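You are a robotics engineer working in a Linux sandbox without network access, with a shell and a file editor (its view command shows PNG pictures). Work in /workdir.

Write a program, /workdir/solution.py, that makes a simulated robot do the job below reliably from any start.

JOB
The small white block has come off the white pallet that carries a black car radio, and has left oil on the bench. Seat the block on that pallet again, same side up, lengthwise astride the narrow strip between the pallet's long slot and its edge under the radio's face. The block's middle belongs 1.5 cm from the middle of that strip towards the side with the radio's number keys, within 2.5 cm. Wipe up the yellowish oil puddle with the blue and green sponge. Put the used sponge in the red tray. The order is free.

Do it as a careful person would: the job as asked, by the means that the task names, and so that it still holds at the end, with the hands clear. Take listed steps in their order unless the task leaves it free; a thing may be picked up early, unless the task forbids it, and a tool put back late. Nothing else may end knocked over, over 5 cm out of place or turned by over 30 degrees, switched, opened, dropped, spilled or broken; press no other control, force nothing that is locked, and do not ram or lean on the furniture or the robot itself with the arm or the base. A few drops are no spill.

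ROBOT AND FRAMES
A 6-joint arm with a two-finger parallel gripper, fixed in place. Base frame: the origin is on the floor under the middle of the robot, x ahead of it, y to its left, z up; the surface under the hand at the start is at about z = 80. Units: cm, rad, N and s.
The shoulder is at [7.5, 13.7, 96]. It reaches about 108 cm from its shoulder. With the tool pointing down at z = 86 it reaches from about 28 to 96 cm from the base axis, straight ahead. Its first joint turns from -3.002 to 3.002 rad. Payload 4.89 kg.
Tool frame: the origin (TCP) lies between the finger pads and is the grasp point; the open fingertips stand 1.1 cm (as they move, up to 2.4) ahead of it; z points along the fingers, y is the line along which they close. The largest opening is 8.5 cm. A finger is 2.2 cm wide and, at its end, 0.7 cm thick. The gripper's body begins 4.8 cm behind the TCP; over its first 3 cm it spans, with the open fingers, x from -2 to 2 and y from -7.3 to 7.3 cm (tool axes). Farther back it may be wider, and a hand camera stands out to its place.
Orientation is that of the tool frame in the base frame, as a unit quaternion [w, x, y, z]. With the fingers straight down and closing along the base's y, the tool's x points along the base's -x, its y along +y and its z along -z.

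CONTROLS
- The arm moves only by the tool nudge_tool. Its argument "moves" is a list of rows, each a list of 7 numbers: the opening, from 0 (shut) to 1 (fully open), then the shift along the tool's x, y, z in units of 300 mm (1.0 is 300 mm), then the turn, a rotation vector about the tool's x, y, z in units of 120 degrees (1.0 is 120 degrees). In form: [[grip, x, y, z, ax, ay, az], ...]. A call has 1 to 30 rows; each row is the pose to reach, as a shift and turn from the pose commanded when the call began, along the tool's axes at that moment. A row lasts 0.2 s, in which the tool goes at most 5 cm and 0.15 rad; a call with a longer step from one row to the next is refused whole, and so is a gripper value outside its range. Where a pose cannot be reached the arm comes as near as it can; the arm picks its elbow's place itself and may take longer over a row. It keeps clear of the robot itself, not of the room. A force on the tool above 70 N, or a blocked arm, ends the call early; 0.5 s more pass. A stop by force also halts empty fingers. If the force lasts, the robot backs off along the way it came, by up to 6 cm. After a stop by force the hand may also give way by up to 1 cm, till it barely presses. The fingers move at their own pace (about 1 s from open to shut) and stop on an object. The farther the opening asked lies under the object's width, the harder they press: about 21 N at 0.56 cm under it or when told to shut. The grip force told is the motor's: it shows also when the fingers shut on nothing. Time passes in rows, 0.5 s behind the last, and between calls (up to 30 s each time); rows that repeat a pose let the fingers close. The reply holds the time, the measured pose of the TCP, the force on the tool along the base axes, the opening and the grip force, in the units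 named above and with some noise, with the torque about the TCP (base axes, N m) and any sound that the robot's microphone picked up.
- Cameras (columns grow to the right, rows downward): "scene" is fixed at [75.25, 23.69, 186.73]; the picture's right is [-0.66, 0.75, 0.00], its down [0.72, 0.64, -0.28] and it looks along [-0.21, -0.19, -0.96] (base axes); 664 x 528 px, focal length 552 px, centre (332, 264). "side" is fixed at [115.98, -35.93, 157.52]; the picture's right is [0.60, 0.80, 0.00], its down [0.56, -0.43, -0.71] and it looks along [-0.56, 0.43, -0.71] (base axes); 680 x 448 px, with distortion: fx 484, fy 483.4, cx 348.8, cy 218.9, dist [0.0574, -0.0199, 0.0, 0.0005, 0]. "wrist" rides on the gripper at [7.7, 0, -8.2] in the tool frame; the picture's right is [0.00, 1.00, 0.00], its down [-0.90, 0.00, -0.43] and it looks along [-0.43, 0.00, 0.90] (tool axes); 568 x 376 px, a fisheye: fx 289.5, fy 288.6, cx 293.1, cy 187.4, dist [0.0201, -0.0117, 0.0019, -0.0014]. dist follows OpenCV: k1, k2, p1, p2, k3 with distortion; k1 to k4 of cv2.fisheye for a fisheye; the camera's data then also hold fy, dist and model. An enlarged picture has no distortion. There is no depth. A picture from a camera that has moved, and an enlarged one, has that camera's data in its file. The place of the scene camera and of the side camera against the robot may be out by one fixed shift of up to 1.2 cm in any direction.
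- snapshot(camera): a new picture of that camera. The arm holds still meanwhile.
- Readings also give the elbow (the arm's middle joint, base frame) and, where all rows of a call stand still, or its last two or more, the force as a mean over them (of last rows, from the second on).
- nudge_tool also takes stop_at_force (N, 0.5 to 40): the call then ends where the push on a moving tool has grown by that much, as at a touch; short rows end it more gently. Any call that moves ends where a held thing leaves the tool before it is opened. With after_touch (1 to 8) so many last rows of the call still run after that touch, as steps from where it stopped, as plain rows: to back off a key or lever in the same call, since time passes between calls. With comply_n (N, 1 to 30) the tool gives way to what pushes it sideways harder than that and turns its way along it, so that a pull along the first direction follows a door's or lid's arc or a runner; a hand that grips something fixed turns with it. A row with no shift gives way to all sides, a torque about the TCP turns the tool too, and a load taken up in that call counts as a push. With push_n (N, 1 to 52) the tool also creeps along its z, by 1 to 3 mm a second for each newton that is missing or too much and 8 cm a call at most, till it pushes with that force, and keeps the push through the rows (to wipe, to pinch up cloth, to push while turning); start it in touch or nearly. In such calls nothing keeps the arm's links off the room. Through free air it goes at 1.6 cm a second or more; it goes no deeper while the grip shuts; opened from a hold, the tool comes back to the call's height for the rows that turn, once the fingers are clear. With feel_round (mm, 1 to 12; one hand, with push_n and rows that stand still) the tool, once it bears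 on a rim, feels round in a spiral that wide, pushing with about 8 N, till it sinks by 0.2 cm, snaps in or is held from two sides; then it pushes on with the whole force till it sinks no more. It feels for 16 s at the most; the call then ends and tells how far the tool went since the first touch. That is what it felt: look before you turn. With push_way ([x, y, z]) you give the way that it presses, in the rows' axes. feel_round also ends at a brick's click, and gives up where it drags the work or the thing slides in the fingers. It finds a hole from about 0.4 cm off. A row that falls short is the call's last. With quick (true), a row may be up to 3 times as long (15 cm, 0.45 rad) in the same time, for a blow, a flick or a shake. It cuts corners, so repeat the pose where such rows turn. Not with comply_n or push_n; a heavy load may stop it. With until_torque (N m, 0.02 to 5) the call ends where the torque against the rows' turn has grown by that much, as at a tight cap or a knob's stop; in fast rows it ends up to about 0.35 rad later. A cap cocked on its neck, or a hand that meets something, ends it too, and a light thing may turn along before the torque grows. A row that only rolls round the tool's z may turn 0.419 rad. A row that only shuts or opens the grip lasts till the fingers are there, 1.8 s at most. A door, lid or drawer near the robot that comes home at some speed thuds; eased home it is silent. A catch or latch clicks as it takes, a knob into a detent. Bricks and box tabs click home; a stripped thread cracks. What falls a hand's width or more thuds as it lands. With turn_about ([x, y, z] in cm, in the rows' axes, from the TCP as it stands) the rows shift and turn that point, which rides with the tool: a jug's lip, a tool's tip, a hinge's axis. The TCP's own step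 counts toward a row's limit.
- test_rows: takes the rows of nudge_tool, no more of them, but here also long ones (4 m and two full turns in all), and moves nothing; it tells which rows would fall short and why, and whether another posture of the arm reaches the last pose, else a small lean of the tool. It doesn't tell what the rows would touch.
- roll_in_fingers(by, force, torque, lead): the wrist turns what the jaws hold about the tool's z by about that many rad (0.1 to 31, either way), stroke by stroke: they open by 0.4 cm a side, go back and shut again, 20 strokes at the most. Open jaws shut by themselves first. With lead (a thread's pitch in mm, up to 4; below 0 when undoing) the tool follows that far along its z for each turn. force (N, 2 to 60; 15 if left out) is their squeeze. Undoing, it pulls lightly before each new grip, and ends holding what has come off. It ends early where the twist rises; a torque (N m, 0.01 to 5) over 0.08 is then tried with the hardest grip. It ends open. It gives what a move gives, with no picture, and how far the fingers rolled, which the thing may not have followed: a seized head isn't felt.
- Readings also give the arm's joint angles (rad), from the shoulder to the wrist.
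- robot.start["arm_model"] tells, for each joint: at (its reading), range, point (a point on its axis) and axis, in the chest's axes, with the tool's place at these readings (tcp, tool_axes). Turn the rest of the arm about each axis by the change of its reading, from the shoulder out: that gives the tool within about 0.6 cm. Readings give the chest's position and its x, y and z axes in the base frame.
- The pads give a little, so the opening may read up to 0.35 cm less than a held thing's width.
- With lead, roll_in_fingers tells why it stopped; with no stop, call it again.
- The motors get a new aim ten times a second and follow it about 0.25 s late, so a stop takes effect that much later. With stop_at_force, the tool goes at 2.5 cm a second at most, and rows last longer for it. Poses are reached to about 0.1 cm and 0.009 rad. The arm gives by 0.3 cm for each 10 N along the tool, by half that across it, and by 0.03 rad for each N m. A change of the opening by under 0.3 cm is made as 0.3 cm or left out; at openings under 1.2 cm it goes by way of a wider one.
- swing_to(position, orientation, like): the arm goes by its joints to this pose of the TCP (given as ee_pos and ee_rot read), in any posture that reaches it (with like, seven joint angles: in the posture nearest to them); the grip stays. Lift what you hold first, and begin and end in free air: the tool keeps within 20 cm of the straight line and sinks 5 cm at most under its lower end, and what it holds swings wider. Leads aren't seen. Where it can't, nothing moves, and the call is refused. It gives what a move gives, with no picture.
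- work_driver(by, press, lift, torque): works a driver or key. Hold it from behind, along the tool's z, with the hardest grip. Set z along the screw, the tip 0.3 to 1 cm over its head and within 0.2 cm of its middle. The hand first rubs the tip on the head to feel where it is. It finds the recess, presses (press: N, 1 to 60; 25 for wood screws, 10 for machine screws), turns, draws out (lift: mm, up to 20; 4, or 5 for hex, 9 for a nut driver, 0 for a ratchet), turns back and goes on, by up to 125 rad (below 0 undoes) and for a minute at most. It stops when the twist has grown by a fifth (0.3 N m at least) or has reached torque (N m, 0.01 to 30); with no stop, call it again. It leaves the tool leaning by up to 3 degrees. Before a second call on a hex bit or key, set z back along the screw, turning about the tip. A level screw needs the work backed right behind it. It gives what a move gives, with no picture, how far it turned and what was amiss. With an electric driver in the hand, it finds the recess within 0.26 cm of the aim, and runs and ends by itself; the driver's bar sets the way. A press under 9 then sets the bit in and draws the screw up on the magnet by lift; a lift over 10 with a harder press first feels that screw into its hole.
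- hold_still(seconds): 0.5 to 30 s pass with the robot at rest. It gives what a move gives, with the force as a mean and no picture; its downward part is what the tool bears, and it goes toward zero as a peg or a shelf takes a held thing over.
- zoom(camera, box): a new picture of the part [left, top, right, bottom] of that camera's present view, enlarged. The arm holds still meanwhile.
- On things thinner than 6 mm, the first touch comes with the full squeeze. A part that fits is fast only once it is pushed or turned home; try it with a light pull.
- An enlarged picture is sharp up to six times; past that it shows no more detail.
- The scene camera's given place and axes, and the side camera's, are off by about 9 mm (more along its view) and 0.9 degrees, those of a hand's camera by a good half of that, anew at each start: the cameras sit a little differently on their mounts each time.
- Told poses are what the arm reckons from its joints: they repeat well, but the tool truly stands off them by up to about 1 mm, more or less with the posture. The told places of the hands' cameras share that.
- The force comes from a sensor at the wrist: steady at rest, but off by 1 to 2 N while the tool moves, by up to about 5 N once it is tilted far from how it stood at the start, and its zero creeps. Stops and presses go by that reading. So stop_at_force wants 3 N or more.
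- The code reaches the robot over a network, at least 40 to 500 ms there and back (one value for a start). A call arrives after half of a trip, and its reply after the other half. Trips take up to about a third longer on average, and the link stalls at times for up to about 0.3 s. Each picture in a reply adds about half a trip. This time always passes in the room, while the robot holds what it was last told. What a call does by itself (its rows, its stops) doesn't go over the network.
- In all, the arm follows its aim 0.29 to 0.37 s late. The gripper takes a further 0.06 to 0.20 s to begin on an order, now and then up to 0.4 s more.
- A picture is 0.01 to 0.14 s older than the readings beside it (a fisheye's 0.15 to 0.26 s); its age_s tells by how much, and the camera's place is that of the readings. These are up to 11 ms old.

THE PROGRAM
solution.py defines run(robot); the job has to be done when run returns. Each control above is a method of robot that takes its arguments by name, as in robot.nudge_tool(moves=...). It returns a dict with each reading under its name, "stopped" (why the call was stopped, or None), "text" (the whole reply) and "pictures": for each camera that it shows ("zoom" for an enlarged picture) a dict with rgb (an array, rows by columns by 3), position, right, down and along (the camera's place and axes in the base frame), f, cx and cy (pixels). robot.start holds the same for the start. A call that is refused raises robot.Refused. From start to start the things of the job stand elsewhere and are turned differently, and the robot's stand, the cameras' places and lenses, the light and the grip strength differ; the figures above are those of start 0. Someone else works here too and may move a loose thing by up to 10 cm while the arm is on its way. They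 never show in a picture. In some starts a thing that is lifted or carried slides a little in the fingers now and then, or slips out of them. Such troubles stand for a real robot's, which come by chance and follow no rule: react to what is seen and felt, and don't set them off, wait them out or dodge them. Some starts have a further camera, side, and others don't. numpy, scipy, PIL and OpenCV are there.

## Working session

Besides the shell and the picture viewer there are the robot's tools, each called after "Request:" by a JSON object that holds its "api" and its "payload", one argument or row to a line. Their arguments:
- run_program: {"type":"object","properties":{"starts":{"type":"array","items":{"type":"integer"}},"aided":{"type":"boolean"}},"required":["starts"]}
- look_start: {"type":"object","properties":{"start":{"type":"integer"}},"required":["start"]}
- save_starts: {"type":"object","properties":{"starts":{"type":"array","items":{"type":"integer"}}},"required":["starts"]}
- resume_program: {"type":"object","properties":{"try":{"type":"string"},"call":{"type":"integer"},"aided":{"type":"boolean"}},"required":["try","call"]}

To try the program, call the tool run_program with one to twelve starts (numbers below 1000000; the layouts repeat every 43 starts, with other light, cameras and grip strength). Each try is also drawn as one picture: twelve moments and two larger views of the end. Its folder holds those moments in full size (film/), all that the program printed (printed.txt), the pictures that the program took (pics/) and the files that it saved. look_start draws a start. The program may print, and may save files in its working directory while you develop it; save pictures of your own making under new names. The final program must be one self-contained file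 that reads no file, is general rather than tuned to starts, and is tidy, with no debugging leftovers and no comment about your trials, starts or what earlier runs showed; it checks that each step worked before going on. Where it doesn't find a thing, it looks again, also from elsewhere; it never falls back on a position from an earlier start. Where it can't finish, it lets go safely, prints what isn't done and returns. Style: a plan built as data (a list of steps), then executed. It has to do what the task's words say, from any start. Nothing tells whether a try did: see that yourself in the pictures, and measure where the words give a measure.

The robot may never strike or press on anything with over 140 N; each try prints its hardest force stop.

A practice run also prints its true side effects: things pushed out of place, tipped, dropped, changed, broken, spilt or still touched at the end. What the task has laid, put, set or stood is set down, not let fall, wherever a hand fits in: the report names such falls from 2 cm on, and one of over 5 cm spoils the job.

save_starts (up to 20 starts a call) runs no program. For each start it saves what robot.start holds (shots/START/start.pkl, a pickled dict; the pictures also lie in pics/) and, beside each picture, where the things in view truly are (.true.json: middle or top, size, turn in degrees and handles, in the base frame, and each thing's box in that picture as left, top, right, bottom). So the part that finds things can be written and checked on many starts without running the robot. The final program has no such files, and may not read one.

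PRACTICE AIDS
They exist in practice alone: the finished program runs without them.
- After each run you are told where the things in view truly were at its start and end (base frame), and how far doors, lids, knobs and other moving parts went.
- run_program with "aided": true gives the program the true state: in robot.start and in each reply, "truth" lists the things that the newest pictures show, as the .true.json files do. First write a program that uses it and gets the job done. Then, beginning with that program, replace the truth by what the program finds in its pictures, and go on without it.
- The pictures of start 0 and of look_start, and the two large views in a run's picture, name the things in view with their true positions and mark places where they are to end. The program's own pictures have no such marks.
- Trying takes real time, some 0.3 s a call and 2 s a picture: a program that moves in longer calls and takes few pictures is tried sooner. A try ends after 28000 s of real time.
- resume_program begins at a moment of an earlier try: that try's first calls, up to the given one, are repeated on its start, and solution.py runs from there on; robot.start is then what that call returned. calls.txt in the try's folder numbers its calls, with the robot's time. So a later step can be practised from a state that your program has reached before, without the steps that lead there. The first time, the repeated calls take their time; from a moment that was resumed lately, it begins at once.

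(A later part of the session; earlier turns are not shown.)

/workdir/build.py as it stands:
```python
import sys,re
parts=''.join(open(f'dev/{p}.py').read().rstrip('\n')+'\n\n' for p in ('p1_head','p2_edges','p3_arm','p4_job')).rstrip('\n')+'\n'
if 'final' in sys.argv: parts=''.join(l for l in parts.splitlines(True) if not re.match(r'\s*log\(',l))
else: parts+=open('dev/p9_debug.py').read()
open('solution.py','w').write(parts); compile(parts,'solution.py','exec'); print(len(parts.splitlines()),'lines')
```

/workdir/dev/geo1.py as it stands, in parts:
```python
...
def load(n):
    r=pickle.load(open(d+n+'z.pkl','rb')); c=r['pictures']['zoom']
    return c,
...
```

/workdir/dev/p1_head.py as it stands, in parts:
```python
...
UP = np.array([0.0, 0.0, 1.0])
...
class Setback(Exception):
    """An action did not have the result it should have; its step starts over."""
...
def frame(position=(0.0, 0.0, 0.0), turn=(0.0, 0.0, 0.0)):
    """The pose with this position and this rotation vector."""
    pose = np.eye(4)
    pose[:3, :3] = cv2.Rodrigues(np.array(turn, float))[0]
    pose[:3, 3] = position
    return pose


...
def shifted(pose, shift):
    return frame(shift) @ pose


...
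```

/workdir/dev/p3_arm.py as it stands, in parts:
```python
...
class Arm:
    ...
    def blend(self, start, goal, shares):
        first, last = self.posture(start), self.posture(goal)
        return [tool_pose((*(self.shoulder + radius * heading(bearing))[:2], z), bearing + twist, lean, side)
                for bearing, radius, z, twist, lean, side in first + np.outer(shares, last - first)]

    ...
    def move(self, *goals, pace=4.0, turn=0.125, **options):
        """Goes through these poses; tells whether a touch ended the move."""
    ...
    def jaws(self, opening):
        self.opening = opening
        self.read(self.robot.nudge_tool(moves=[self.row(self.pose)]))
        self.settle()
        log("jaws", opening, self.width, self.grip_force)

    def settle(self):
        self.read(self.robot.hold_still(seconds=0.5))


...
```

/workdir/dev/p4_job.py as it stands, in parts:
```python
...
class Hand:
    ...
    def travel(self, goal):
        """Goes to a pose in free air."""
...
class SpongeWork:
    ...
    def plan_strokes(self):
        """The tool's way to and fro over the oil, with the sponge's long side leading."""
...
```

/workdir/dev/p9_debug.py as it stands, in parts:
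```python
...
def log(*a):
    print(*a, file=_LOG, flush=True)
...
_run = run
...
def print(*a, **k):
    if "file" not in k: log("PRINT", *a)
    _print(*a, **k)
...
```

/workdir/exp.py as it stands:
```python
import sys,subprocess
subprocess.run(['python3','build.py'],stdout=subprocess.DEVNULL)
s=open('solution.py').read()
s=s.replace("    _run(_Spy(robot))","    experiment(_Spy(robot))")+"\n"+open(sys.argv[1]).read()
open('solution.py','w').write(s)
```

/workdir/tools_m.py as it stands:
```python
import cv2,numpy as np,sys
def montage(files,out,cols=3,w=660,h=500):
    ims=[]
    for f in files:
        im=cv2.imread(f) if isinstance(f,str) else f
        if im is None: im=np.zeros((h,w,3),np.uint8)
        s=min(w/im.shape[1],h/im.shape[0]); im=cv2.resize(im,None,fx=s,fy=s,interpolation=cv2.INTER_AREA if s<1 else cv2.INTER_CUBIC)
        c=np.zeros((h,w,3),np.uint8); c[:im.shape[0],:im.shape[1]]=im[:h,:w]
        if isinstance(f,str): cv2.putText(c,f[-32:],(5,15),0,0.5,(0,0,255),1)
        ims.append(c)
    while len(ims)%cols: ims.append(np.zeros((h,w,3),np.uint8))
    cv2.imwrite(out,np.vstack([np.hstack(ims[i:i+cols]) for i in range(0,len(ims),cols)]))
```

```bash
cd /workdir && cat > dev/x_inject.py <<'EOF'
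XS=[84.9,95.4,87.2,76.2,87.5,51.4,92.1,55.1,91.5,86.7,79.0,81.9,89.4,81.8,90.2,61.1,84.9,55.1,83.6,58.8]
YS=[0.9,1.5,-1.6,-1.1,5.5,-59,-2.9,54,3,1,-4.6,6.1,3,2.5,-3.4,56.4,8.1,-60.8,-3.4,54.3]
def fake_slip(hand):
    o=hand.arm.opening; hand.arm.jaws(8.5 if hand.load.name=='sponge' else 6.5); hand.arm.settle(); hand.arm.opening=o
    hand.arm.grip_force=0
    raise Setback("STAGED slip")
def once(cls,name,f):
    old=getattr(cls,name)
    def new(self,*a):
        setattr(cls,name,old); f(self)
    setattr(cls,name,new)
def block_at(x,z,roll=0,yaw=0,y=0):
    def f(s):
        s.arm.move(s.room.seat@frame((-4.5,y,z+.3))@np.linalg.inv(s.hold),s.room.seat@frame((x,y,z),(0,roll,yaw))@np.linalg.inv(s.hold),pace=.5,turn=.05,stop_at_force=6); fake_slip(s.hand)
    once(BlockWork,'bring_to_seat',f)
def block_high(z,roll):
    def f(s):
        s.arm.move(shifted(s.arm.pose,z*UP)@frame(turn=(0,roll,0)),pace=1); fake_slip(s.hand)
    once(BlockWork,'carry_block',f)
def sponge_wipe(share):
    def f(s):
        w=s.plan_strokes(); s.hand.travel(shifted(s.arm.blend(w[0],w[1],[share])[0],2*UP)); fake_slip(s.hand)
    once(SpongeWork,'wipe',f)
def sponge_tray(x,y):
    def f(s):
        s.arm.move(shifted(s.arm.pose,s.tray[:3,:2]@(x,y)),pace=1); fake_slip(s.hand)
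    once(SpongeWork,'lay_sponge_down',f)
def experiment(robot):
    b=[t['centre'] for t in robot.start['truth'] if t['name']=='small white edge block'][0]
    k=int(np.argmin(np.hypot(np.array(XS)-b[0],np.array(YS)-b[1])))
    robot.r.start['pictures'].pop('side',None)
    log('SCENARIO',k,list(robot.start['pictures']))
    for f,*a in SCEN.get(k,()): f(*a)
    _run(robot)
EOF
cat dev/x_inject.py > tmp/x.py; cat >> tmp/x.py <<'EOF'
SCEN={0:[(block_at,-1.5,1.0),(sponge_wipe,0.5)],
 1:[(block_at,-1.0,0.9),(sponge_tray,0,0)],
 2:[(block_at,1.2,1.6),(sponge_tray,0,5)],
 4:[(block_at,-8.3,1.5),(sponge_tray,0,-7.5)],
 5:[(block_high,3.5,0.6),(sponge_tray,7,0)],
 6:[(block_at,-0.9,1.5,0,0.35),(sponge_wipe,0.2)],
}
EOF
python3 exp.py tmp/x.py
```

```text
(no output)
```

Request:
{"api": "run_program", "payload": {
  "starts": [86,87,88,90,91,92],
  "aided": true
}}

```text
start 86: the program ran to its end; ended at 260 s after 148 calls; force stops 0; side effects: none; picture: runs/018_start86/film.png
truly, at the start (base frame, cm): small white edge block middle [84.9, 0.8, 80.9], turned 62.0 degrees; pallet front edge top [90.7, 16.8, 80.0], turned -45.0 degrees; sponge middle [40.2, 12.0, 81.6]; reject tray middle [73.2, -20.3, 82.7], turned 4.0 degrees; scan button middle [46.9, 28.8, 82.6], slid to -0.0 (shut 0.0, open 0.2); yellow code scanner middle [47.7, 27.9, 81.3], turned -45.0 degrees
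truly, at the end (base frame, cm): small white edge block middle [91.0, 16.6, 80.9], turned -45.0 degrees; pallet front edge top [90.7, 16.8, 80.0], turned -45.0 degrees; sponge middle [72.9, -20.3, 82.0]; reject tray middle [73.2, -20.3, 82.7], turned 4.0 degrees; radio upper right soft key middle [97.6, 16.8, 90.2], slid to -0.0 (shut 0.0, open 0.1); radio lower right soft key middle [97.4, 16.6, 88.1], slid to -0.0 (shut 0.0, open 0.1); radio upper left soft key middle [88.9, 25.5, 90.2], slid to -0.0 (shut 0.0, open 0.1); radio seek key middle [92.6, 20.5, 84.4], slid to -0.0 (shut 0.0, open 0.1); radio number one key middle [99.3, 15.7, 92.1], slid to -0.0 (shut 0.0, open 0.1); radio lower left soft key middle [88.7, 25.3, 88.1], slid to -0.0 (shut 0.0, open 0.1); radio number four key middle [99.2, 15.5, 90.8], slid to -0.0 (shut 0.0, open 0.1); radio tone key middle [94.5, 18.7, 84.4], slid to -0.0 (shut 0.0, open 0.1); radio number seven key middle [99.1, 15.4, 89.5], slid to -0.0 (shut 0.0, open 0.1); radio back key middle [90.8, 22.3, 84.4], slid to -0.0 (shut 0.0, open 0.1); radio star key middle [98.9, 15.3, 88.2], slid to -0.0 (shut 0.0, open 0.1); radio am key middle [87.4, 27.6, 92.0], slid to -0.0 (shut 0.0, open 0.1)
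truly, parts that move: scan button slides from 0 (shut) to 2 (open) mm: -0 at the start, -0 to -0 on the way, -0 at the end; radio power key slides from 0 (shut) to 1 (open) mm: -0 at the start, -0 to -0 on the way, -0 at the end; radio am key slides from 0 (shut) to 1 (open) mm: -0 at the start, -0 to -0 on the way, -0 at the end; radio upper left soft key slides from 0 (shut) to 1 (open) mm: -0 at the start, -0 to -0 on the way, -0 at the end; radio eject key slides from 0 (shut) to 1 (open) mm: -0 at the start, -0 to -0 on the way, -0 at the end; radio number one key slides from 0 (shut) to 1 (open) mm: -0 at the start, -0 to -0 on the way, -0 at the end; radio upper right soft key slides from 0 (shut) to 1 (open) mm: -0 at the start, -0 to -0 on the way, -0 at the end; radio fm key slides from 0 (shut) to 1 (open) mm: -0 at the start, -0 to -0 on the way, -0 at the end
setback: STAGED slip
setback: STAGED slip
done: the pallet is found and measured
done: the block is seated on the pallet
done: the oil is wiped up
done: the sponge lies in the red tray
done: the block is in its seat at the end

start 87: the program ran to its end; ended at 272 s after 157 calls; force stops 0; side effects: sponge was dropped, not set down; sponge was let fall 7 cm into its place; picture: runs/018_start87/film.png
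truly, at the start (base frame, cm): small white edge block middle [95.4, 1.5, 80.9], turned 24.0 degrees; pallet front edge top [97.8, 16.8, 80.0], turned -45.0 degrees; sponge middle [45.2, 14.3, 81.6]; reject tray middle [86.6, -28.3, 82.7], turned -174.0 degrees
truly, at the end (base frame, cm): small white edge block middle [98.0, 16.7, 80.9], turned -45.0 degrees; pallet front edge top [97.8, 16.8, 80.0], turned -45.0 degrees; sponge middle [86.2, -28.0, 82.0]; reject tray middle [86.6, -28.3, 82.7], turned -174.0 degrees; radio upper right soft key middle [104.7, 16.8, 90.2], slid to -0.0 (shut 0.0, open 0.1); radio lower right soft key middle [104.5, 16.6, 88.1], slid to -0.0 (shut 0.0, open 0.1); radio upper left soft key middle [96.0, 25.5, 90.2], slid to -0.0 (shut 0.0, open 0.1); radio seek key middle [99.7, 20.5, 84.4], slid to -0.0 (shut 0.0, open 0.1); radio lower left soft key middle [95.8, 25.3, 88.1], slid to -0.0 (shut 0.0, open 0.1); radio tone key middle [101.5, 18.7, 84.4], slid to -0.0 (shut 0.0, open 0.1); radio number one key middle [106.4, 15.7, 92.1], slid to -0.0 (shut 0.0, open 0.1); radio back key middle [97.8, 22.4, 84.4], slid to -0.0 (shut 0.0, open 0.1); radio star key middle [106.0, 15.3, 88.2], slid to -0.0 (shut 0.0, open 0.1); radio am key middle [94.5, 27.6, 92.0], slid to -0.0 (shut 0.0, open 0.1); radio disc key middle [94.3, 27.5, 90.4], slid to -0.0 (shut 0.0, open 0.1); radio number two key middle [107.5, 14.7, 92.1], slid to -0.0 (shut 0.0, open 0.1)
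truly, parts that move: radio power key slides from 0 (shut) to 1 (open) mm: -0 at the start, -0 to -0 on the way, -0 at the end; radio am key slides from 0 (shut) to 1 (open) mm: -0 at the start, -0 to -0 on the way, -0 at the end; radio upper left soft key slides from 0 (shut) to 1 (open) mm: -0 at the start, -0 to -0 on the way, -0 at the end; radio fm key slides from 0 (shut) to 1 (open) mm: -0 at the start, -0 to -0 on the way, -0 at the end; radio disc key slides from 0 (shut) to 1 (open) mm: -0 at the start, -0 to -0 on the way, -0 at the end; radio aux key slides from 0 (shut) to 1 (open) mm: -0 at the start, -0 to -0 on the way, -0 at the end; radio lower left soft key slides from 0 (shut) to 1 (open) mm: -0 at the start, -0 to -0 on the way, -0 at the end; radio test key slides from 0 (shut) to 1 (open) mm: -0 at the start, -0 to -0 on the way, -0 at the end
setback: STAGED slip
setback: STAGED slip
done: the pallet is found and measured
done: the block is seated on the pallet
done: the oil is wiped up
done: the sponge lies in the red tray
done: the block is in its seat at the end

start 88: the program ran to its end; ended at 309 s after 208 calls; force stops 0; side effects: sponge was let fall 2 cm into its place; picture: runs/018_start88/film.png
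truly, at the start (base frame, cm): small white edge block middle [87.2, -1.6, 80.9], turned 41.0 degrees; pallet front edge top [90.7, 16.8, 80.0], turned -45.0 degrees; sponge middle [71.5, 8.9, 81.6]; reject tray middle [75.1, -20.6, 82.7], turned -23.0 degrees; scan button middle [46.9, 28.8, 82.6], slid to -0.0 (shut 0.0, open 0.2)
truly, at the end (base frame, cm): small white edge block middle [90.9, 16.7, 80.9], turned -44.0 degrees; pallet front edge top [90.7, 16.8, 80.0], turned -45.0 degrees; sponge middle [77.3, -21.2, 84.8]; reject tray middle [75.1, -20.6, 82.7], turned -23.0 degrees; radio upper right soft key middle [97.6, 16.8, 90.2], slid to -0.0 (shut 0.0, open 0.1); radio upper left soft key middle [88.9, 25.5, 90.2], slid to -0.0 (shut 0.0, open 0.1); radio lower right soft key middle [97.4, 16.6, 88.1], slid to -0.0 (shut 0.0, open 0.1); radio seek key middle [92.6, 20.5, 84.4], slid to -0.0 (shut 0.0, open 0.1); radio lower left soft key middle [88.7, 25.3, 88.1], slid to -0.0 (shut 0.0, open 0.1); radio tone key middle [94.4, 18.7, 84.4], slid to -0.0 (shut 0.0, open 0.1); radio back key middle [90.8, 22.4, 84.4], slid to -0.0 (shut 0.0, open 0.1); radio star key middle [98.9, 15.3, 88.2], slid to -0.0 (shut 0.0, open 0.1); radio am key middle [87.4, 27.6, 92.0], slid to -0.0 (shut 0.0, open 0.1); radio disc key middle [87.3, 27.5, 90.4], slid to -0.0 (shut 0.0, open 0.1); radio number two key middle [100.5, 14.7, 92.1], slid to -0.0 (shut 0.0, open 0.1); radio number five key middle [100.3, 14.6, 90.8], slid to -0.0 (shut 0.0, open 0.1)
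truly, parts that move: scan button slides from 0 (shut) to 2 (open) mm: -0 at the start, -0 to -0 on the way, -0 at the end; radio power key slides from 0 (shut) to 1 (open) mm: -0 at the start, -0 to -0 on the way, -0 at the end; radio am key slides from 0 (shut) to 1 (open) mm: -0 at the start, -0 to -0 on the way, -0 at the end; radio upper left soft key slides from 0 (shut) to 1 (open) mm: -0 at the start, -0 to -0 on the way, -0 at the end; radio fm key slides from 0 (shut) to 1 (open) mm: -0 at the start, -0 to -0 on the way, -0 at the end; radio number one key slides from 0 (shut) to 1 (open) mm: -0 at the start, -0 to -0 on the way, -0 at the end; radio eject key slides from 0 (shut) to 1 (open) mm: -0 at the start, -0 to -0 on the way, -0 at the end; radio upper right soft key slides from 0 (shut) to 1 (open) mm: -0 at the start, -0 to -0 on the way, -0 at the end
setback: the block is no longer where it was
setback: STAGED slip
setback: STAGED slip
setback: the sponge is no longer where it was
setback: the sponge is no longer where it was
setback: the sponge is no longer where it was
setback: the sponge is no longer where it was
setback: the sponge is no longer where it was
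done: the pallet is found and measured
done: the block is seated on the pallet
done: the oil is wiped up
NOT done: the sponge lies in the red tray
done: the block is in its seat at the end

start 90: the program ran to its end; ended at 436 s after 268 calls; force stops 0; side effects: none; picture: runs/018_start90/film.png
truly, at the start (base frame, cm): small white edge block middle [87.5, 5.5, 80.9], turned 154.0 degrees; pallet front edge top [94.3, 13.3, 80.0], turned -45.0 degrees; sponge middle [45.3, -5.0, 81.6]; reject tray middle [79.1, -28.7, 82.7], turned -25.0 degrees
truly, at the end (base frame, cm): small white edge block middle [94.4, 13.3, 80.9], turned -45.0 degrees; pallet front edge top [94.3, 13.3, 80.0], turned -45.0 degrees; sponge middle [86.8, -32.8, 84.5]; reject tray middle [79.1, -28.7, 82.7], turned -25.0 degrees; radio upper right soft key middle [101.1, 13.3, 90.2], slid to -0.0 (shut 0.0, open 0.1); radio upper left soft key middle [92.4, 22.0, 90.2], slid to -0.0 (shut 0.0, open 0.1); radio lower right soft key middle [100.9, 13.1, 88.1], slid to -0.0 (shut 0.0, open 0.1); radio seek key middle [96.1, 17.0, 84.4], slid to -0.0 (shut 0.0, open 0.1); radio lower left soft key middle [92.2, 21.8, 88.1], slid to -0.0 (shut 0.0, open 0.1); radio tone key middle [98.0, 15.2, 84.4], slid to -0.0 (shut 0.0, open 0.1); radio back key middle [94.3, 18.8, 84.4], slid to -0.0 (shut 0.0, open 0.1); radio number one key middle [102.8, 12.2, 92.1], slid to -0.0 (shut 0.0, open 0.1); radio number four key middle [102.7, 12.0, 90.8], slid to -0.0 (shut 0.0, open 0.1); radio number seven key middle [102.6, 11.9, 89.5], slid to -0.0 (shut 0.0, open 0.1); radio star key middle [102.5, 11.8, 88.2], slid to -0.0 (shut 0.0, open 0.1); radio am key middle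 [91.0, 24.1, 92.0], slid to -0.0 (shut 0.0, open 0.1)
truly, parts that move: radio eject key slides from 0 (shut) to 1 (open) mm: -0 at the start, -0 to -0 on the way, -0 at the end; radio number one key slides from 0 (shut) to 1 (open) mm: -0 at the start, -0 to -0 on the way, -0 at the end; radio number two key slides from 0 (shut) to 1 (open) mm: -0 at the start, -0 to -0 on the way, -0 at the end; radio upper right soft key slides from 0 (shut) to 1 (open) mm: -0 at the start, -0 to -0 on the way, -0 at the end; radio number four key slides from 0 (shut) to 1 (open) mm: -0 at the start, -0 to -0 on the way, -0 at the end; radio number three key slides from 0 (shut) to 1 (open) mm: -0 at the start, -0 to -0 on the way, -0 at the end; radio number five key slides from 0 (shut) to 1 (open) mm: -0 at the start, -0 to -0 on the way, -0 at the end; radio number seven key slides from 0 (shut) to 1 (open) mm: -0 at the start, -0 to -0 on the way, -0 at the end
setback: STAGED slip
setback: STAGED slip
setback: the fingers met something on their way down to the sponge
setback: the fingers met something on their way down to the sponge
setback: the fingers met something on their way down to the sponge
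setback: the fingers met something on their way down to the sponge
setback: the sponge is no longer where it was
done: the pallet is found and measured
done: the block is seated on the pallet
done: the oil is wiped up
NOT done: the sponge lies in the red tray
done: the block is in its seat at the end

start 91: the program ran to its end; ended at 997 s after 780 calls; force stops 0; side effects: edge block tipped; radio eject was pressed out of turn; sponge was laid on the spill, not wiped over it; picture: runs/018_start91/film.png
truly, at the start (base frame, cm): small white edge block middle [51.4, -59.0, 80.9], turned -103.0 degrees; pallet front edge top [71.0, -52.3, 80.0], turned -90.0 degrees; sponge middle [29.1, -27.2, 81.6]; reject tray middle [25.3, -77.7, 82.7], turned 39.0 degrees; scan button middle [48.5, -12.8, 82.6], slid to -0.0 (shut 0.0, open 0.2); yellow code scanner middle [48.5, -14.0, 81.3], turned -90.0 degrees; radio power key middle [76.7, -41.4, 93.6], slid to -0.0 (shut 0.0, open 0.1); radio fm key middle [76.5, -40.4, 92.0], slid to -0.0 (shut 0.0, open 0.1); radio am key middle [76.3, -42.3, 92.0], slid to -0.0 (shut 0.0, open 0.1); radio aux key middle [76.3, -40.4, 90.4], slid to -0.0 (shut 0.0, open 0.1); radio disc key middle [76.1, -42.3, 90.4], slid to -0.0 (shut 0.0, open 0.1); radio mute key middle [76.1, -40.4, 88.8], slid to -0.0 (shut 0.0, open 0.1); radio test key middle [75.9, -42.3, 88.8], slid to -0.0 (shut 0.0, open 0.1); radio upper left soft key middle [75.9, -44.9, 90.2], slid to -0.0 (shut 0.0, open 0.1); radio volume knob middle [74.9, -41.2, 85.5], turned to 0.0 degrees (shut 0.0, open 270.0); radio lower left soft key middle [75.6, -44.9, 88.1], slid to -0.0 (shut 0.0, open 0.1)
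truly, at the end (base frame, cm): small white edge block middle [65.3, -59.0, 81.1], turned -94.0 degrees; pallet front edge top [71.0, -52.3, 80.0], turned -90.0 degrees; sponge middle [29.1, -27.2, 81.6]; reject tray middle [25.3, -77.7, 82.7], turned 39.0 degrees; radio upper right soft key middle [76.4, -57.8, 90.2], slid to -0.0 (shut 0.0, open 0.1); radio lower right soft key middle [76.2, -57.8, 88.1], slid to -0.0 (shut 0.0, open 0.1); radio number seven key middle [76.6, -59.8, 89.5], slid to -0.0 (shut 0.0, open 0.1); radio number four key middle [76.8, -59.8, 90.8], slid to -0.0 (shut 0.0, open 0.1); radio star key middle [76.4, -59.8, 88.2], slid to -0.0 (shut 0.0, open 0.1); radio number one key middle [77.0, -59.8, 92.1], slid to -0.0 (shut 0.0, open 0.1); radio number eight key middle [76.8, -61.3, 89.5], slid to -0.0 (shut 0.0, open 0.1); radio number five key middle [77.0, -61.3, 90.8], slid to -0.0 (shut 0.0, open 0.1); radio number zero key middle [76.6, -61.3, 88.2], slid to -0.0 (shut 0.0, open 0.1); radio tone key middle [75.4, -54.3, 84.4], slid to -0.0 (shut 0.0, open 0.1); radio number two key middle [77.2, -61.3, 92.1], slid to -0.0 (shut 0.0, open 0.1); radio tuning knob middle [75.7, -61.5, 85.4], turned to 0.0 degrees (shut 0.0, open 300.0)
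truly, parts that move: scan button slides from 0 (shut) to 2 (open) mm: -0 at the start, -0 to -0 on the way, -0 at the end; radio power key slides from 0 (shut) to 1 (open) mm: -0 at the start, -0 to -0 on the way, -0 at the end; radio fm key slides from 0 (shut) to 1 (open) mm: -0 at the start, -0 to -0 on the way, -0 at the end; radio am key slides from 0 (shut) to 1 (open) mm: -0 at the start, -0 to -0 on the way, -0 at the end; radio aux key slides from 0 (shut) to 1 (open) mm: -0 at the start, -0 to -0 on the way, -0 at the end; radio disc key slides from 0 (shut) to 1 (open) mm: -0 at the start, -0 to -0 on the way, -0 at the end; radio mute key slides from 0 (shut) to 1 (open) mm: -0 at the start, -0 to -0 on the way, -0 at the end; radio test key slides from 0 (shut) to 1 (open) mm: -0 at the start, -0 to -0 on the way, -0 at the end
setback: the block is no longer where it was
setback: STAGED slip
setback: STAGED slip
setback: STAGED slip
setback: the block was not found
setback: the block was not found
setback: the block was not found
setback: the block was not found
setback: the block was not found
setback: the block was not found
setback: the block was not found
setback: the block was not found
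setback: the block was not found
setback: the oil puddle was not found
setback: the oil puddle was not found
setback: the oil puddle was not found
setback: the oil puddle was not found
setback: the oil puddle was not found
setback: the oil puddle was not found
setback: the oil puddle was not found
setback: the oil puddle was not found
setback: the red tray was not found
setback: the red tray was not found
setback: the red tray was not found
setback: the red tray was not found
setback: the red tray was not found
setback: the red tray was not found
setback: the red tray was not found
setback: the block was not found
setback: the block was not found
setback: the block was not found
setback: the block was not found
done: the pallet is found and measured
NOT done: the block is seated on the pallet
NOT done: the oil is wiped up
NOT done: the sponge lies in the red tray
NOT done: the block is in its seat at the end

start 92: the program ran to its end; ended at 246 s after 172 calls; force stops 0; side effects: none; picture: runs/018_start92/film.png
truly, at the start (base frame, cm): small white edge block middle [92.1, -2.9, 80.9], turned -90.0 degrees; pallet front edge top [94.3, 13.2, 80.0], turned -45.0 degrees; sponge middle [75.8, 5.2, 81.6]; reject tray middle [87.0, -40.0, 82.7], turned 77.0 degrees; scan button middle [50.4, 25.2, 82.6], slid to -0.0 (shut 0.0, open 0.2); yellow code scanner middle [51.3, 24.4, 81.3], turned -45.0 degrees; label printer plug middle [40.5, 42.6, 86.2], turned -45.0 degrees; radio power key middle [90.5, 25.0, 93.6], slid to -0.0 (shut 0.0, open 0.1); radio fm key middle [89.7, 25.6, 92.0], slid to -0.0 (shut 0.0, open 0.1); radio aux key middle [89.6, 25.4, 90.4], slid to -0.0 (shut 0.0, open 0.1); radio am key middle [91.0, 24.0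, 92.0], slid to -0.0 (shut 0.0, open 0.1); radio mute key middle [89.4, 25.3, 88.8], slid to -0.0 (shut 0.0, open 0.1); radio disc key middle [90.8, 23.9, 90.4], slid to -0.0 (shut 0.0, open 0.1); label printer cord middle [34.1, 40.7, 80.8]; radio test key middle [90.7, 23.7, 88.8], slid to -0.0 (shut 0.0, open 0.1); radio volume knob middle [89.2, 23.9, 85.5], turned to 0.0 degrees (shut 0.0, open 270.0)
truly, at the end (base frame, cm): small white edge block middle [94.3, 13.4, 80.9], turned -45.0 degrees; pallet front edge top [94.3, 13.2, 80.0], turned -45.0 degrees; sponge middle [86.1, -39.9, 82.0]; reject tray middle [87.0, -40.0, 82.7], turned 77.0 degrees; radio upper right soft key middle [101.1, 13.3, 90.2], slid to -0.0 (shut 0.0, open 0.1); radio upper left soft key middle [92.4, 21.9, 90.2], slid to -0.0 (shut 0.0, open 0.1); radio lower right soft key middle [100.9, 13.0, 88.1], slid to -0.0 (shut 0.0, open 0.1); radio lower left soft key middle [92.2, 21.7, 88.1], slid to -0.0 (shut 0.0, open 0.1); radio seek key middle [96.1, 16.9, 84.4], slid to -0.0 (shut 0.0, open 0.1); radio tone key middle [98.0, 15.1, 84.4], slid to -0.0 (shut 0.0, open 0.1); radio back key middle [94.3, 18.8, 84.4], slid to -0.0 (shut 0.0, open 0.1); radio number one key middle [102.8, 12.1, 92.1], slid to -0.0 (shut 0.0, open 0.1); radio am key middle [91.0, 24.0, 92.0], slid to -0.0 (shut 0.0, open 0.1); radio disc key middle [90.8, 23.9, 90.4], slid to -0.0 (shut 0.0, open 0.1); radio star key middle [102.5, 11.7, 88.2], slid to -0.0 (shut 0.0, open 0.1); radio test key middle [90.7, 23.7, 88.8], slid to -0.0 (shut 0.0, open 0.1)
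truly, parts that move: scan button slides from 0 (shut) to 2 (open) mm: -0 at the start, -0 to -0 on the way, -0 at the end; radio power key slides from 0 (shut) to 1 (open) mm: -0 at the start, -0 to -0 on the way, -0 at the end; radio fm key slides from 0 (shut) to 1 (open) mm: -0 at the start, -0 to -0 on the way, -0 at the end; radio aux key slides from 0 (shut) to 1 (open) mm: -0 at the start, -0 to -0 on the way, -0 at the end; radio am key slides from 0 (shut) to 1 (open) mm: -0 at the start, -0 to -0 on the way, -0 at the end; radio mute key slides from 0 (shut) to 1 (open) mm: -0 at the start, -0 to -0 on the way, -0 at the end; radio disc key slides from 0 (shut) to 1 (open) mm: -0 at the start, -0 to -0 on the way, -0 at the end; radio test key slides from 0 (shut) to 1 (open) mm: -0 at the start, -0 to -0 on the way, -0 at the end
setback: STAGED slip
setback: STAGED slip
setback: STAGED slip
setback: STAGED slip
done: the pallet is found and measured
done: the block is seated on the pallet
done: the oil is wiped up
done: the sponge lies in the red tray
done: the block is in its seat at the end
```

```bash
cd /workdir && python3 show.py 18.91 all | grep -n "STAGED\|not found" | head -5; python3 show.py 18.91 all | cut -c1-175 | sed 's/, (S\[.*//' | awk '/STAGED/{c++} c>=3' | head -90
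```

```text
78:PRINT setback: STAGED slip
111:PRINT setback: STAGED slip
176:PRINT setback: STAGED slip
265:PRINT setback: the block was not found
353:PRINT setback: the block was not found
PRINT setback: STAGED slip
jaws 6.7 6.83 0.0
move 4 [ 67.9  -57.75  86.96] yaw 0.12 lean -0.41 side -0.01 6.83 0.0 {} None
choose look at it 0.0
choose get there inf
choose get there inf
PIC 30 call 134 snapshot  [(B[65.3, -59.0, 81.1], -94.0, 45)
PIC 31 call 135 snapshot {'camera': 'scene'} [(B[65.3, -59.0, 81.1], -94.0, 45)
sighting spot_blocks 0.05 [ 65.5 -58.   81. ]
choose look at it 0.0
choose get there inf
sighting spot_blocks 0.05 [ 63.8 -48.2  81. ]
choose look at it 0.0
choose get there inf
sighting spot_blocks 0.04 [ 53.5 -52.8  81. ]
choose look at it 0.0
choose get there inf
choose get there inf
PIC 32 call 137 snapshot  [(B[65.3, -59.0, 81.1], -94.0, 45)
PIC 33 call 138 snapshot {'camera': 'scene'} [(B[65.3, -59.0, 81.1], -94.0, 45)
sighting spot_blocks 0.05 [ 65.5 -58.   81. ]
choose look at it 0.0
choose get there inf
sighting spot_blocks 0.05 [ 63.8 -48.2  81. ]
choose look at it 0.0
choose get there inf
sighting spot_blocks 0.05 [ 64.8 -66.   81. ]
choose look at it 0.15
choose get there inf
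choose get there inf
PIC 34 call 140 snapshot  [(B[65.3, -59.0, 81.1], -94.0, 45)
PIC 35 call 141 snapshot {'camera': 'scene'} [(B[65.3, -59.0, 81.1], -94.0, 45)
sighting spot_blocks 0.06 [ 64.8 -65.5  81. ]
choose look at it 0.15
choose get there inf
sighting spot_blocks 0.05 [ 63.8 -48.2  81. ]
choose look at it 0.0
choose get there inf
sighting spot_blocks 0.05 [ 26.5 -91.8  81. ]
choose look at it 0.15
choose get there inf
choose get there inf
PIC 36 call 143 snapshot  [(B[65.3, -59.0, 81.1], -94.0, 45)
PIC 37 call 144 snapshot {'camera': 'scene'} [(B[65.3, -59.0, 81.1], -94.0, 45)
sighting spot_blocks 0.06 [ 64.8 -65.5  81. ]
choose look at it 0.15
choose get there inf
sighting spot_blocks 0.05 [ 63.8 -48.2  81. ]
choose look at it 0.0
choose get there inf
sighting spot_blocks 0.04 [ 53.5 -52.8  81. ]
choose look at it 0.0
choose get there inf
choose get there inf
PIC 38 call 146 snapshot  [(B[65.3, -59.0, 81.1], -94.0, 45)
PIC 39 call 147 snapshot {'camera': 'scene'} [(B[65.3, -59.0, 81.1], -94.0, 45)
sighting spot_blocks 0.06 [ 65.5 -58.   81. ]
choose look at it 0.0
choose get there inf
sighting spot_blocks 0.05 [ 63.8 -48.2  81. ]
choose look at it 0.0
choose get there inf
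sighting spot_blocks 0.04 [ 53.5 -52.8  81. ]
choose look at it 0.0
choose get there inf
choose get there inf
PIC 40 call 149 snapshot  [(B[65.3, -59.0, 81.1], -94.0, 45)
PIC 41 call 150 snapshot {'camera': 'scene'} [(B[65.3, -59.0, 81.1], -94.0, 45)
sighting spot_blocks 0.05 [ 65.5 -58.   81. ]
choose look at it 0.0
choose get there inf
sighting spot_blocks 0.05 [ 63.8 -48.2  81. ]
choose look at it 0.0
choose get there inf
sighting spot_blocks 0.04 [ 64.8 -66.   81. ]
choose look at it 0.15
choose get there inf
choose get there inf
PIC 42 call 152 snapshot  [(B[65.3, -59.0, 81.1], -94.0, 45)
PIC 43 call 153 snapshot {'camera': 'scene'} [(B[65.3, -59.0, 81.1], -94.0, 45)
sighting spot_blocks 0.06 [ 64.5 -64.8  81. ]
choose look at it 0.0
choose get there inf
sighting spot_blocks 0.05 [ 63.8 -48.2  81. ]
choose look at it 0.0
choose get there inf
sighting spot_blocks 0.04 [ 53.5 -52.8  81. ]
choose look at it 0.0
choose get there inf
PRINT setback: the block was not foundTraceback (most recent call last):
  File "/workdir/show.py", line 17, in <module>
    if l.strip() and ('all' in sys.argv or not l.startswith(('fits','others','pallet','choose look'))): print(l[:190])
                                                                                                        ~~~~~^^^^^^^^^
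BrokenPipeError: [Errno 32] Broken pipe
```

```bash
cd /workdir && python3 show.py 18.91 all | cut -c1-175 | sed 's/, (S\[.*//' | sed -n 72,178p | grep -v "^fits\|^others\|^choose look\|^choose get there 0.0\|call.*\[\]$"
```

```text
move 3 [ 56.38 -60.03  84.84] yaw -0.19 lean 0.37 side 0.00 6.72 0.0 {} None
move 5 [ 57.29 -60.14  82.5 ] yaw -0.19 lean 0.37 side -0.01 6.72 0.0 {g: 4.0} None
jaws 4.25 5.0 29.3
move 5 [ 57.22 -60.18  86.03] yaw -0.19 lean -0.23 side -0.01 5.0 28.7 {} None
jaws 6.5 6.51 0.1
PRINT setback: STAGED slip
jaws 6.7 6.8 0.1
move 4 [ 58.39 -60.38  90.87] yaw -0.18 lean -0.23 side -0.01 6.8 0.1 {} None
jaws 8.5 8.53 0.1
move 6 [ 55.98 -58.43 103.12] yaw -0.86 lean -0.00 side 0.00 8.53 0.1 {} None
PIC 13 call 59 snapshot  [(B[61.0, -60.9, 80.9], -85.0, 180)
PIC 14 call 61 zoom  [(B[61.0, -60.9, 80.9], -85.0, 180)
first look [ 57.6 -60.3  81. ] [(15.3, 0.9), (15.3, 0.9)]
move 8 [ 61.3  -60.8   92.66] yaw -0.04 lean -0.00 side -0.00 8.53 0.0 {} None
PIC 15 call 64 zoom  [(B[61.0, -60.9, 80.9], -85.0, 180)
two looks 0.88 [ 61.14 -60.81  80.89] yaw -85.0 roll 179.8 pitch -0.0
seated? -10.08 -8.42 1.79 3.139
choose take the block 3.31
transfer 3.14 -0.72 [ 55.21 -54.41  81.57] yaw -89.9 roll -118.3 pitch 0.0
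move 20 [ 55.34 -61.4   91.08] yaw -2.35 lean -0.55 side 0.00 8.53 0.0 {} None
move 8 [ 57.66 -61.11  85.81] yaw -3.06 lean -0.72 side -0.00 8.53 0.1 {} None
jaws 6.7 6.72 0.0
PIC 16 call 70 zoom  [(B[61.0, -60.9, 80.9], -85.0, 180)
hover 0.92 [ 61.12 -60.76  80.92] yaw -85.0 roll 179.8 pitch 0.0
move 2 [ 59.04 -60.97  84.37] yaw -3.06 lean -0.72 side -0.00 6.72 0.1 {} None
move 5 [ 60.57 -60.77  82.47] yaw -3.06 lean -0.72 side -0.00 6.72 0.0 {g: 4.0} None
jaws 4.25 5.0 29.2
move 5 [ 60.58 -60.73  86.39] yaw -3.05 lean -1.32 side 0.01 5.0 28.6 {} None
jaws 6.5 6.51 0.0
PRINT setback: STAGED slip
jaws 6.7 6.83 0.1
move 10 [ 44.97 -62.13  90.08] yaw -3.06 lean -1.32 side -0.00 6.83 0.0 {} None
jaws 8.5 8.53 0.1
move 20 [ 56.6  -59.66 101.24] yaw -1.13 lean -0.18 side -0.00 8.53 0.2 {} None
move 3 [ 60.14 -58.83 102.95] yaw -0.82 lean -0.00 side -0.01 8.53 0.1 {} None
PIC 17 call 88 snapshot  [(B[68.5, -58.1, 81.1], -83.0, 45)
PIC 18 call 90 zoom  [(B[68.5, -58.1, 81.1], -83.0, 45)
first look [ 61.9 -60.7  81. ] []
PIC 19 call 92 zoom  [(B[68.5, -58.1, 81.1], -83.0, 45)
first look [ 53.7 -76.3  81.5] [(3.3, 0.6)]
move 7 [ 52.66 -79.72  93.29] yaw -0.24 lean 0.21 side -0.21 8.53 0.1 {} None
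PIC 20 call 95 zoom  [(B[68.5, -58.1, 81.1], -83.0, 45)
two looks 0.1 [ 54.43 -82.62  81.91] yaw 1.4 roll -177.4 pitch -1.8
move 7 [ 60.21 -58.79 102.95] yaw -0.83 lean 0.00 side -0.01 8.53 0.1 {} None
PIC 21 call 98 zoom  [(B[68.5, -58.1, 81.1], -83.0, 45)
first look [ 56.5 -73.5  81.5] []
move 15 [ 10.35 -45.68 113.99] yaw -1.48 lean 0.10 side -0.00 8.53 0.1 {} None
PIC 22 call 101 snapshot  [(B[68.5, -58.1, 81.1], -83.0, 45)
PIC 23 call 102 snapshot {'camera': 'scene'} [(B[68.5, -58.1, 81.1], -83.0, 45)
sighting spot_blocks 0.05 [ 26.5 -91.8  81. ]
move 12 [ 25.35 -86.15 102.86] yaw -1.35 lean 0.15 side 0.01 8.53 0.2 {} None
PIC 24 call 105 snapshot  [(B[68.5, -58.1, 81.1], -83.0, 45)
PIC 25 call 107 zoom  [(B[68.5, -58.1, 81.1], -83.0, 45)
first look [ 26.5 -91.8  81. ] []
sighting spot_blocks 0.05 [ 69.5 -57.8  81. ]
move 14 [ 67.55 -55.97 102.83] yaw -0.74 lean -0.00 side -0.01 8.53 0.0 {} None
PIC 26 call 110 snapshot  [(B[68.5, -58.1, 81.1], -83.0, 45)
PIC 27 call 112 zoom  [(B[68.5, -58.1, 81.1], -83.0, 45)
first look [ 69.5 -57.8  81. ] [(12.9, 0.91), (12.9, 0.91)]
move 8 [ 68.73 -57.99  92.85] yaw 0.05 lean 0.00 side 0.00 8.53 0.1 {} None
PIC 28 call 115 zoom  [(B[68.5, -58.1, 81.1], -83.0, 45)
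two looks 0.9 [ 68.62 -57.93  80.99] yaw -83.2 roll 45.0 pitch 0.1
seated? -3.23 -5.63 0.35 0.794
choose take the block 2.96
transfer 0.0 0.12 [ 57.2  -52.4   80.84] yaw -89.9 roll 24.4 pitch 0.0
move 3 [ 67.34 -58.08  87.47] yaw 0.13 lean 0.12 side -0.00 8.53 0.0 {} None
jaws 6.7 6.72 0.0
PIC 29 call 120 zoom  [(B[68.5, -58.1, 81.1], -83.0, 45)
hover 0.91 [ 68.61 -57.99  81.02] yaw -83.1 roll 44.8 pitch 0.1
move 2 [ 67.63 -58.15  85.48] yaw 0.12 lean 0.12 side 0.00 6.72 0.0 {} None
move 5 [ 67.87 -58.02  82.96] yaw 0.12 lean 0.13 side 0.00 6.72 0.0 {g: 4.0} None
jaws 4.25 5.0 28.7
move 5 [ 67.72 -58.06  86.15] yaw 0.12 lean -0.41 side -0.01 5.0 28.8 {} None
jaws 6.5 6.51 0.1
PRINT setback: STAGED slip
jaws 6.7 6.83 0.0
move 4 [ 67.9  -57.75  86.96] yaw 0.12 lean -0.41 side -0.01 6.83 0.0 {} None
```

```bash
cd /workdir && for s in 86 92; do python3 show.py 18.$s | grep "STAGED\|oil left\|push_n\|^sponge (" | cut -c1-150; echo; done; for s in 86 87 88 90 92; do python3 show.py 18.$s | grep "^seated\|^transfer\|STAGED" | cut -c1-100 | tr '\n' ';' | sed 's/PRINT setback: //g'; echo; done; python3 show.py 18.86 | grep -B1 "oil left" | cut -c1-150;  python3 show.py 18.88 | grep -A8 STAGED | tail -9 | cut -c1-150
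```

```text
PRINT setback: STAGED slip
sponge ('[40.3  12.12 80.  ] yaw 25.2', (9.0, 6.0, 3.2), 0.92, 0.96)
sponge ('[40.35 12.02 80.  ] yaw 25.2', (9.0, 6.0, 3.2), 0.93, 0.98)
PRINT setback: STAGED slip
oil left 0.0 seen 1.0
sponge ('[60.62 -7.95 80.  ] yaw 1.1', (9.0, 6.0, 3.2), 0.92, 0.97)
sponge ('[60.75 -7.82 80.  ] yaw -177.8', (9.0, 6.0, 3.2), 0.94, 0.98)

PRINT setback: STAGED slip
sponge ('[75.89  5.31 80.  ] yaw 142.1', (9.0, 6.0, 3.2), 0.91, 0.92)
sponge ('[75.71  5.37 80.  ] yaw 143.2', (9.0, 6.0, 3.2), 0.94, 0.98)
PRINT setback: STAGED slip
oil left 4.52 seen 1.0
sponge ('[66.24 -9.22 80.  ] yaw 135.2', (9.0, 6.0, 3.2), 0.94, 0.95)
sponge ('[66.08 -9.06 80.  ] yaw 135.2', (9.0, 6.0, 3.2), 0.94, 0.98)
PRINT setback: STAGED slip
oil left 2.88 seen 1.0
sponge ('[ 66.27 -11.74  80.  ] yaw 134.1', (9.0, 6.0, 3.2), 0.94, 0.95)
sponge ('[ 66.02 -11.54  80.  ] yaw 136.4', (9.0, 6.0, 3.2), 0.93, 0.98)
PRINT setback: STAGED slip
oil left 0.0 seen 1.0
sponge ('[ 63.38 -10.37  80.  ] yaw 132.9', (9.0, 6.0, 3.2), 0.94, 0.95)
sponge ('[ 63.11 -10.33  80.  ] yaw 135.2', (9.0, 6.0, 3.2), 0.94, 0.98)

seated? -15.51 -6.92 0.06 1.876;transfer 0.0 0.28 [87.75 13.47 82.5 ] yaw -45.0 roll -0.0 pitch 0.0;STAGED slip;seated? -1.4 -0.06 0.37 0.012;transfer 0.0 0.36 [87.75 13.47 82.5 ] yaw -45.0 roll -0.0 pitch 0.0;seated? -0.01 -0.11 0.08 0.007;STAGED slip;seated? -0.03 -0.11 0.06 0.006;
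seated? -12.57 -8.96 -0.12 1.211;transfer 0.0 -0.12 [79.51  1.27 80.9 ] yaw -45.1 roll 0.2 pitch 0.0;seated? -23.93 2.09 -0.12 0.005;transfer 0.0 0.36 [94.72 13.63 82.5 ] yaw -45.1 roll -0.0 pitch 0.0;STAGED slip;seated? -0.8 0.03 0.24 0.144;transfer 0.0 0.22 [94.72 13.63 82.5 ] yaw -45.1 roll -0.0 pitch 0.0;seated? 0.01 -0.01 -0.08 0.001;STAGED slip;seated? 0.03 -0.03 -0.03 0.001;
seated? -15.67 -10.27 -0.04 1.506;transfer 0.0 0.0 [79.72 -2.95 80.9 ] yaw -44.9 roll 0.1 pitch 0.0;seated? -16.32 -2.97 0.01 1.312;transfer 0.0 0.36 [87.83 13.67 82.5 ] yaw -44.9 roll -0.0 pitch 0.0;STAGED slip;seated? 1.26 0.09 1.18 0.022;transfer 0.0 0.45 [87.83 13.67 82.5 ] yaw -44.9 roll -0.0 pitch 0.0;seated? -0.05 0.02 -0.02 0.017;STAGED slip;seated? -0.06 0.03 0.0 0.016;
seated? -10.41 -0.5 -0.07 2.813;transfer 0.0 0.0 [80.28  4.81 80.9 ] yaw -45.1 roll -0.2 pitch 0.0;seated? -15.89 4.04 -0.19 0.008;transfer 0.0 0.37 [91.25 10.08 82.5 ] yaw -45.1 roll -0.0 pitch 0.0;STAGED slip;seated? -8.55 -0.04 -0.19 0.009;transfer 0.0 0.37 [91.25 10.08 82.5 ] yaw -45.1 roll -0.0 pitch 0.0;seated? -0.01 0.08 -0.09 0.001;STAGED slip;seated? -0.03 0.08 -0.06 0.001;
seated? -13.01 -9.64 -0.14 0.792;transfer 0.0 0.36 [91.2  10.01 82.5 ] yaw -44.9 roll -0.0 pitch 0.0;STAGED slip;seated? -0.03 0.33 -0.05 0.006;STAGED slip;STAGED slip;STAGED slip;seated? -0.02 0.33 -0.08 0.005;
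PIC 22 call 109 snapshot  [(B[91.0, 16.6, 80.9], -45.0, 0), (S[60.5, -7.8, 81.6]), (T[73.2, -20.3, 82.7], 4.0, 0)]
oil left 0.0 seen 1.0
PRINT setback: STAGED slip
PIC 28 call 137 snapshot  [(B[90.9, 16.7, 80.9], -44.0, 0), (S[77.3, -21.2, 84.8]), (T[75.1, -20.6, 82.7], -23.0, 0)]
sponge looks 76.6875
PIC 29 call 141 snapshot  [(B[90.9, 16.7, 80.9], -44.0, 0), (S[77.3, -21.2, 84.8]), (T[75.1, -20.6, 82.7], -23.0, 0)]
tray ('[ 75.25 -20.56  80.  ] yaw 66.5', 0.92, 0.63)
sponge in tray 58.8 6.8
PIC 30 call 144 snapshot  [(B[90.9, 16.7, 80.9], -44.0, 0), (S[77.3, -21.2, 84.8]), (T[75.1, -20.6, 82.7], -23.0, 0)]
sponge ('[ 79.57 -22.03  80.  ] yaw 147.8', (9.0, 6.0, 3.2), 0.76, 1.0)
choose take the sponge 0.39
```

```bash
cd /workdir && ls runs/018_start86/film | tr '\n' ' '; python3 - <<'EOF'
import cv2,glob,sys
sys.path.insert(0,'.')
from tools_m import montage
ims=[]
for r in ('018_start86','018_start92','017_start56'):
    im=cv2.imread(f'runs/{r}/film.png'); print(im.shape)
    h=im.shape[0]; ims.append(im[int(h*0.55):])
import numpy as np
cv2.imwrite('tmp/a.png',cv2.resize(np.vstack(ims),None,fx=.8,fy=.8))
EOF
```

```text
00_0s.png 01_19s.png 02_40s.png 03_58s.png 04_75s.png 05_91s.png 06_104s.png 07_126s.png 08_153s.png 09_185s.png 10_220s.png 11_260s.png (1000, 1280, 3)
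(1000, 1280, 3)
(1000, 1280, 3)
```

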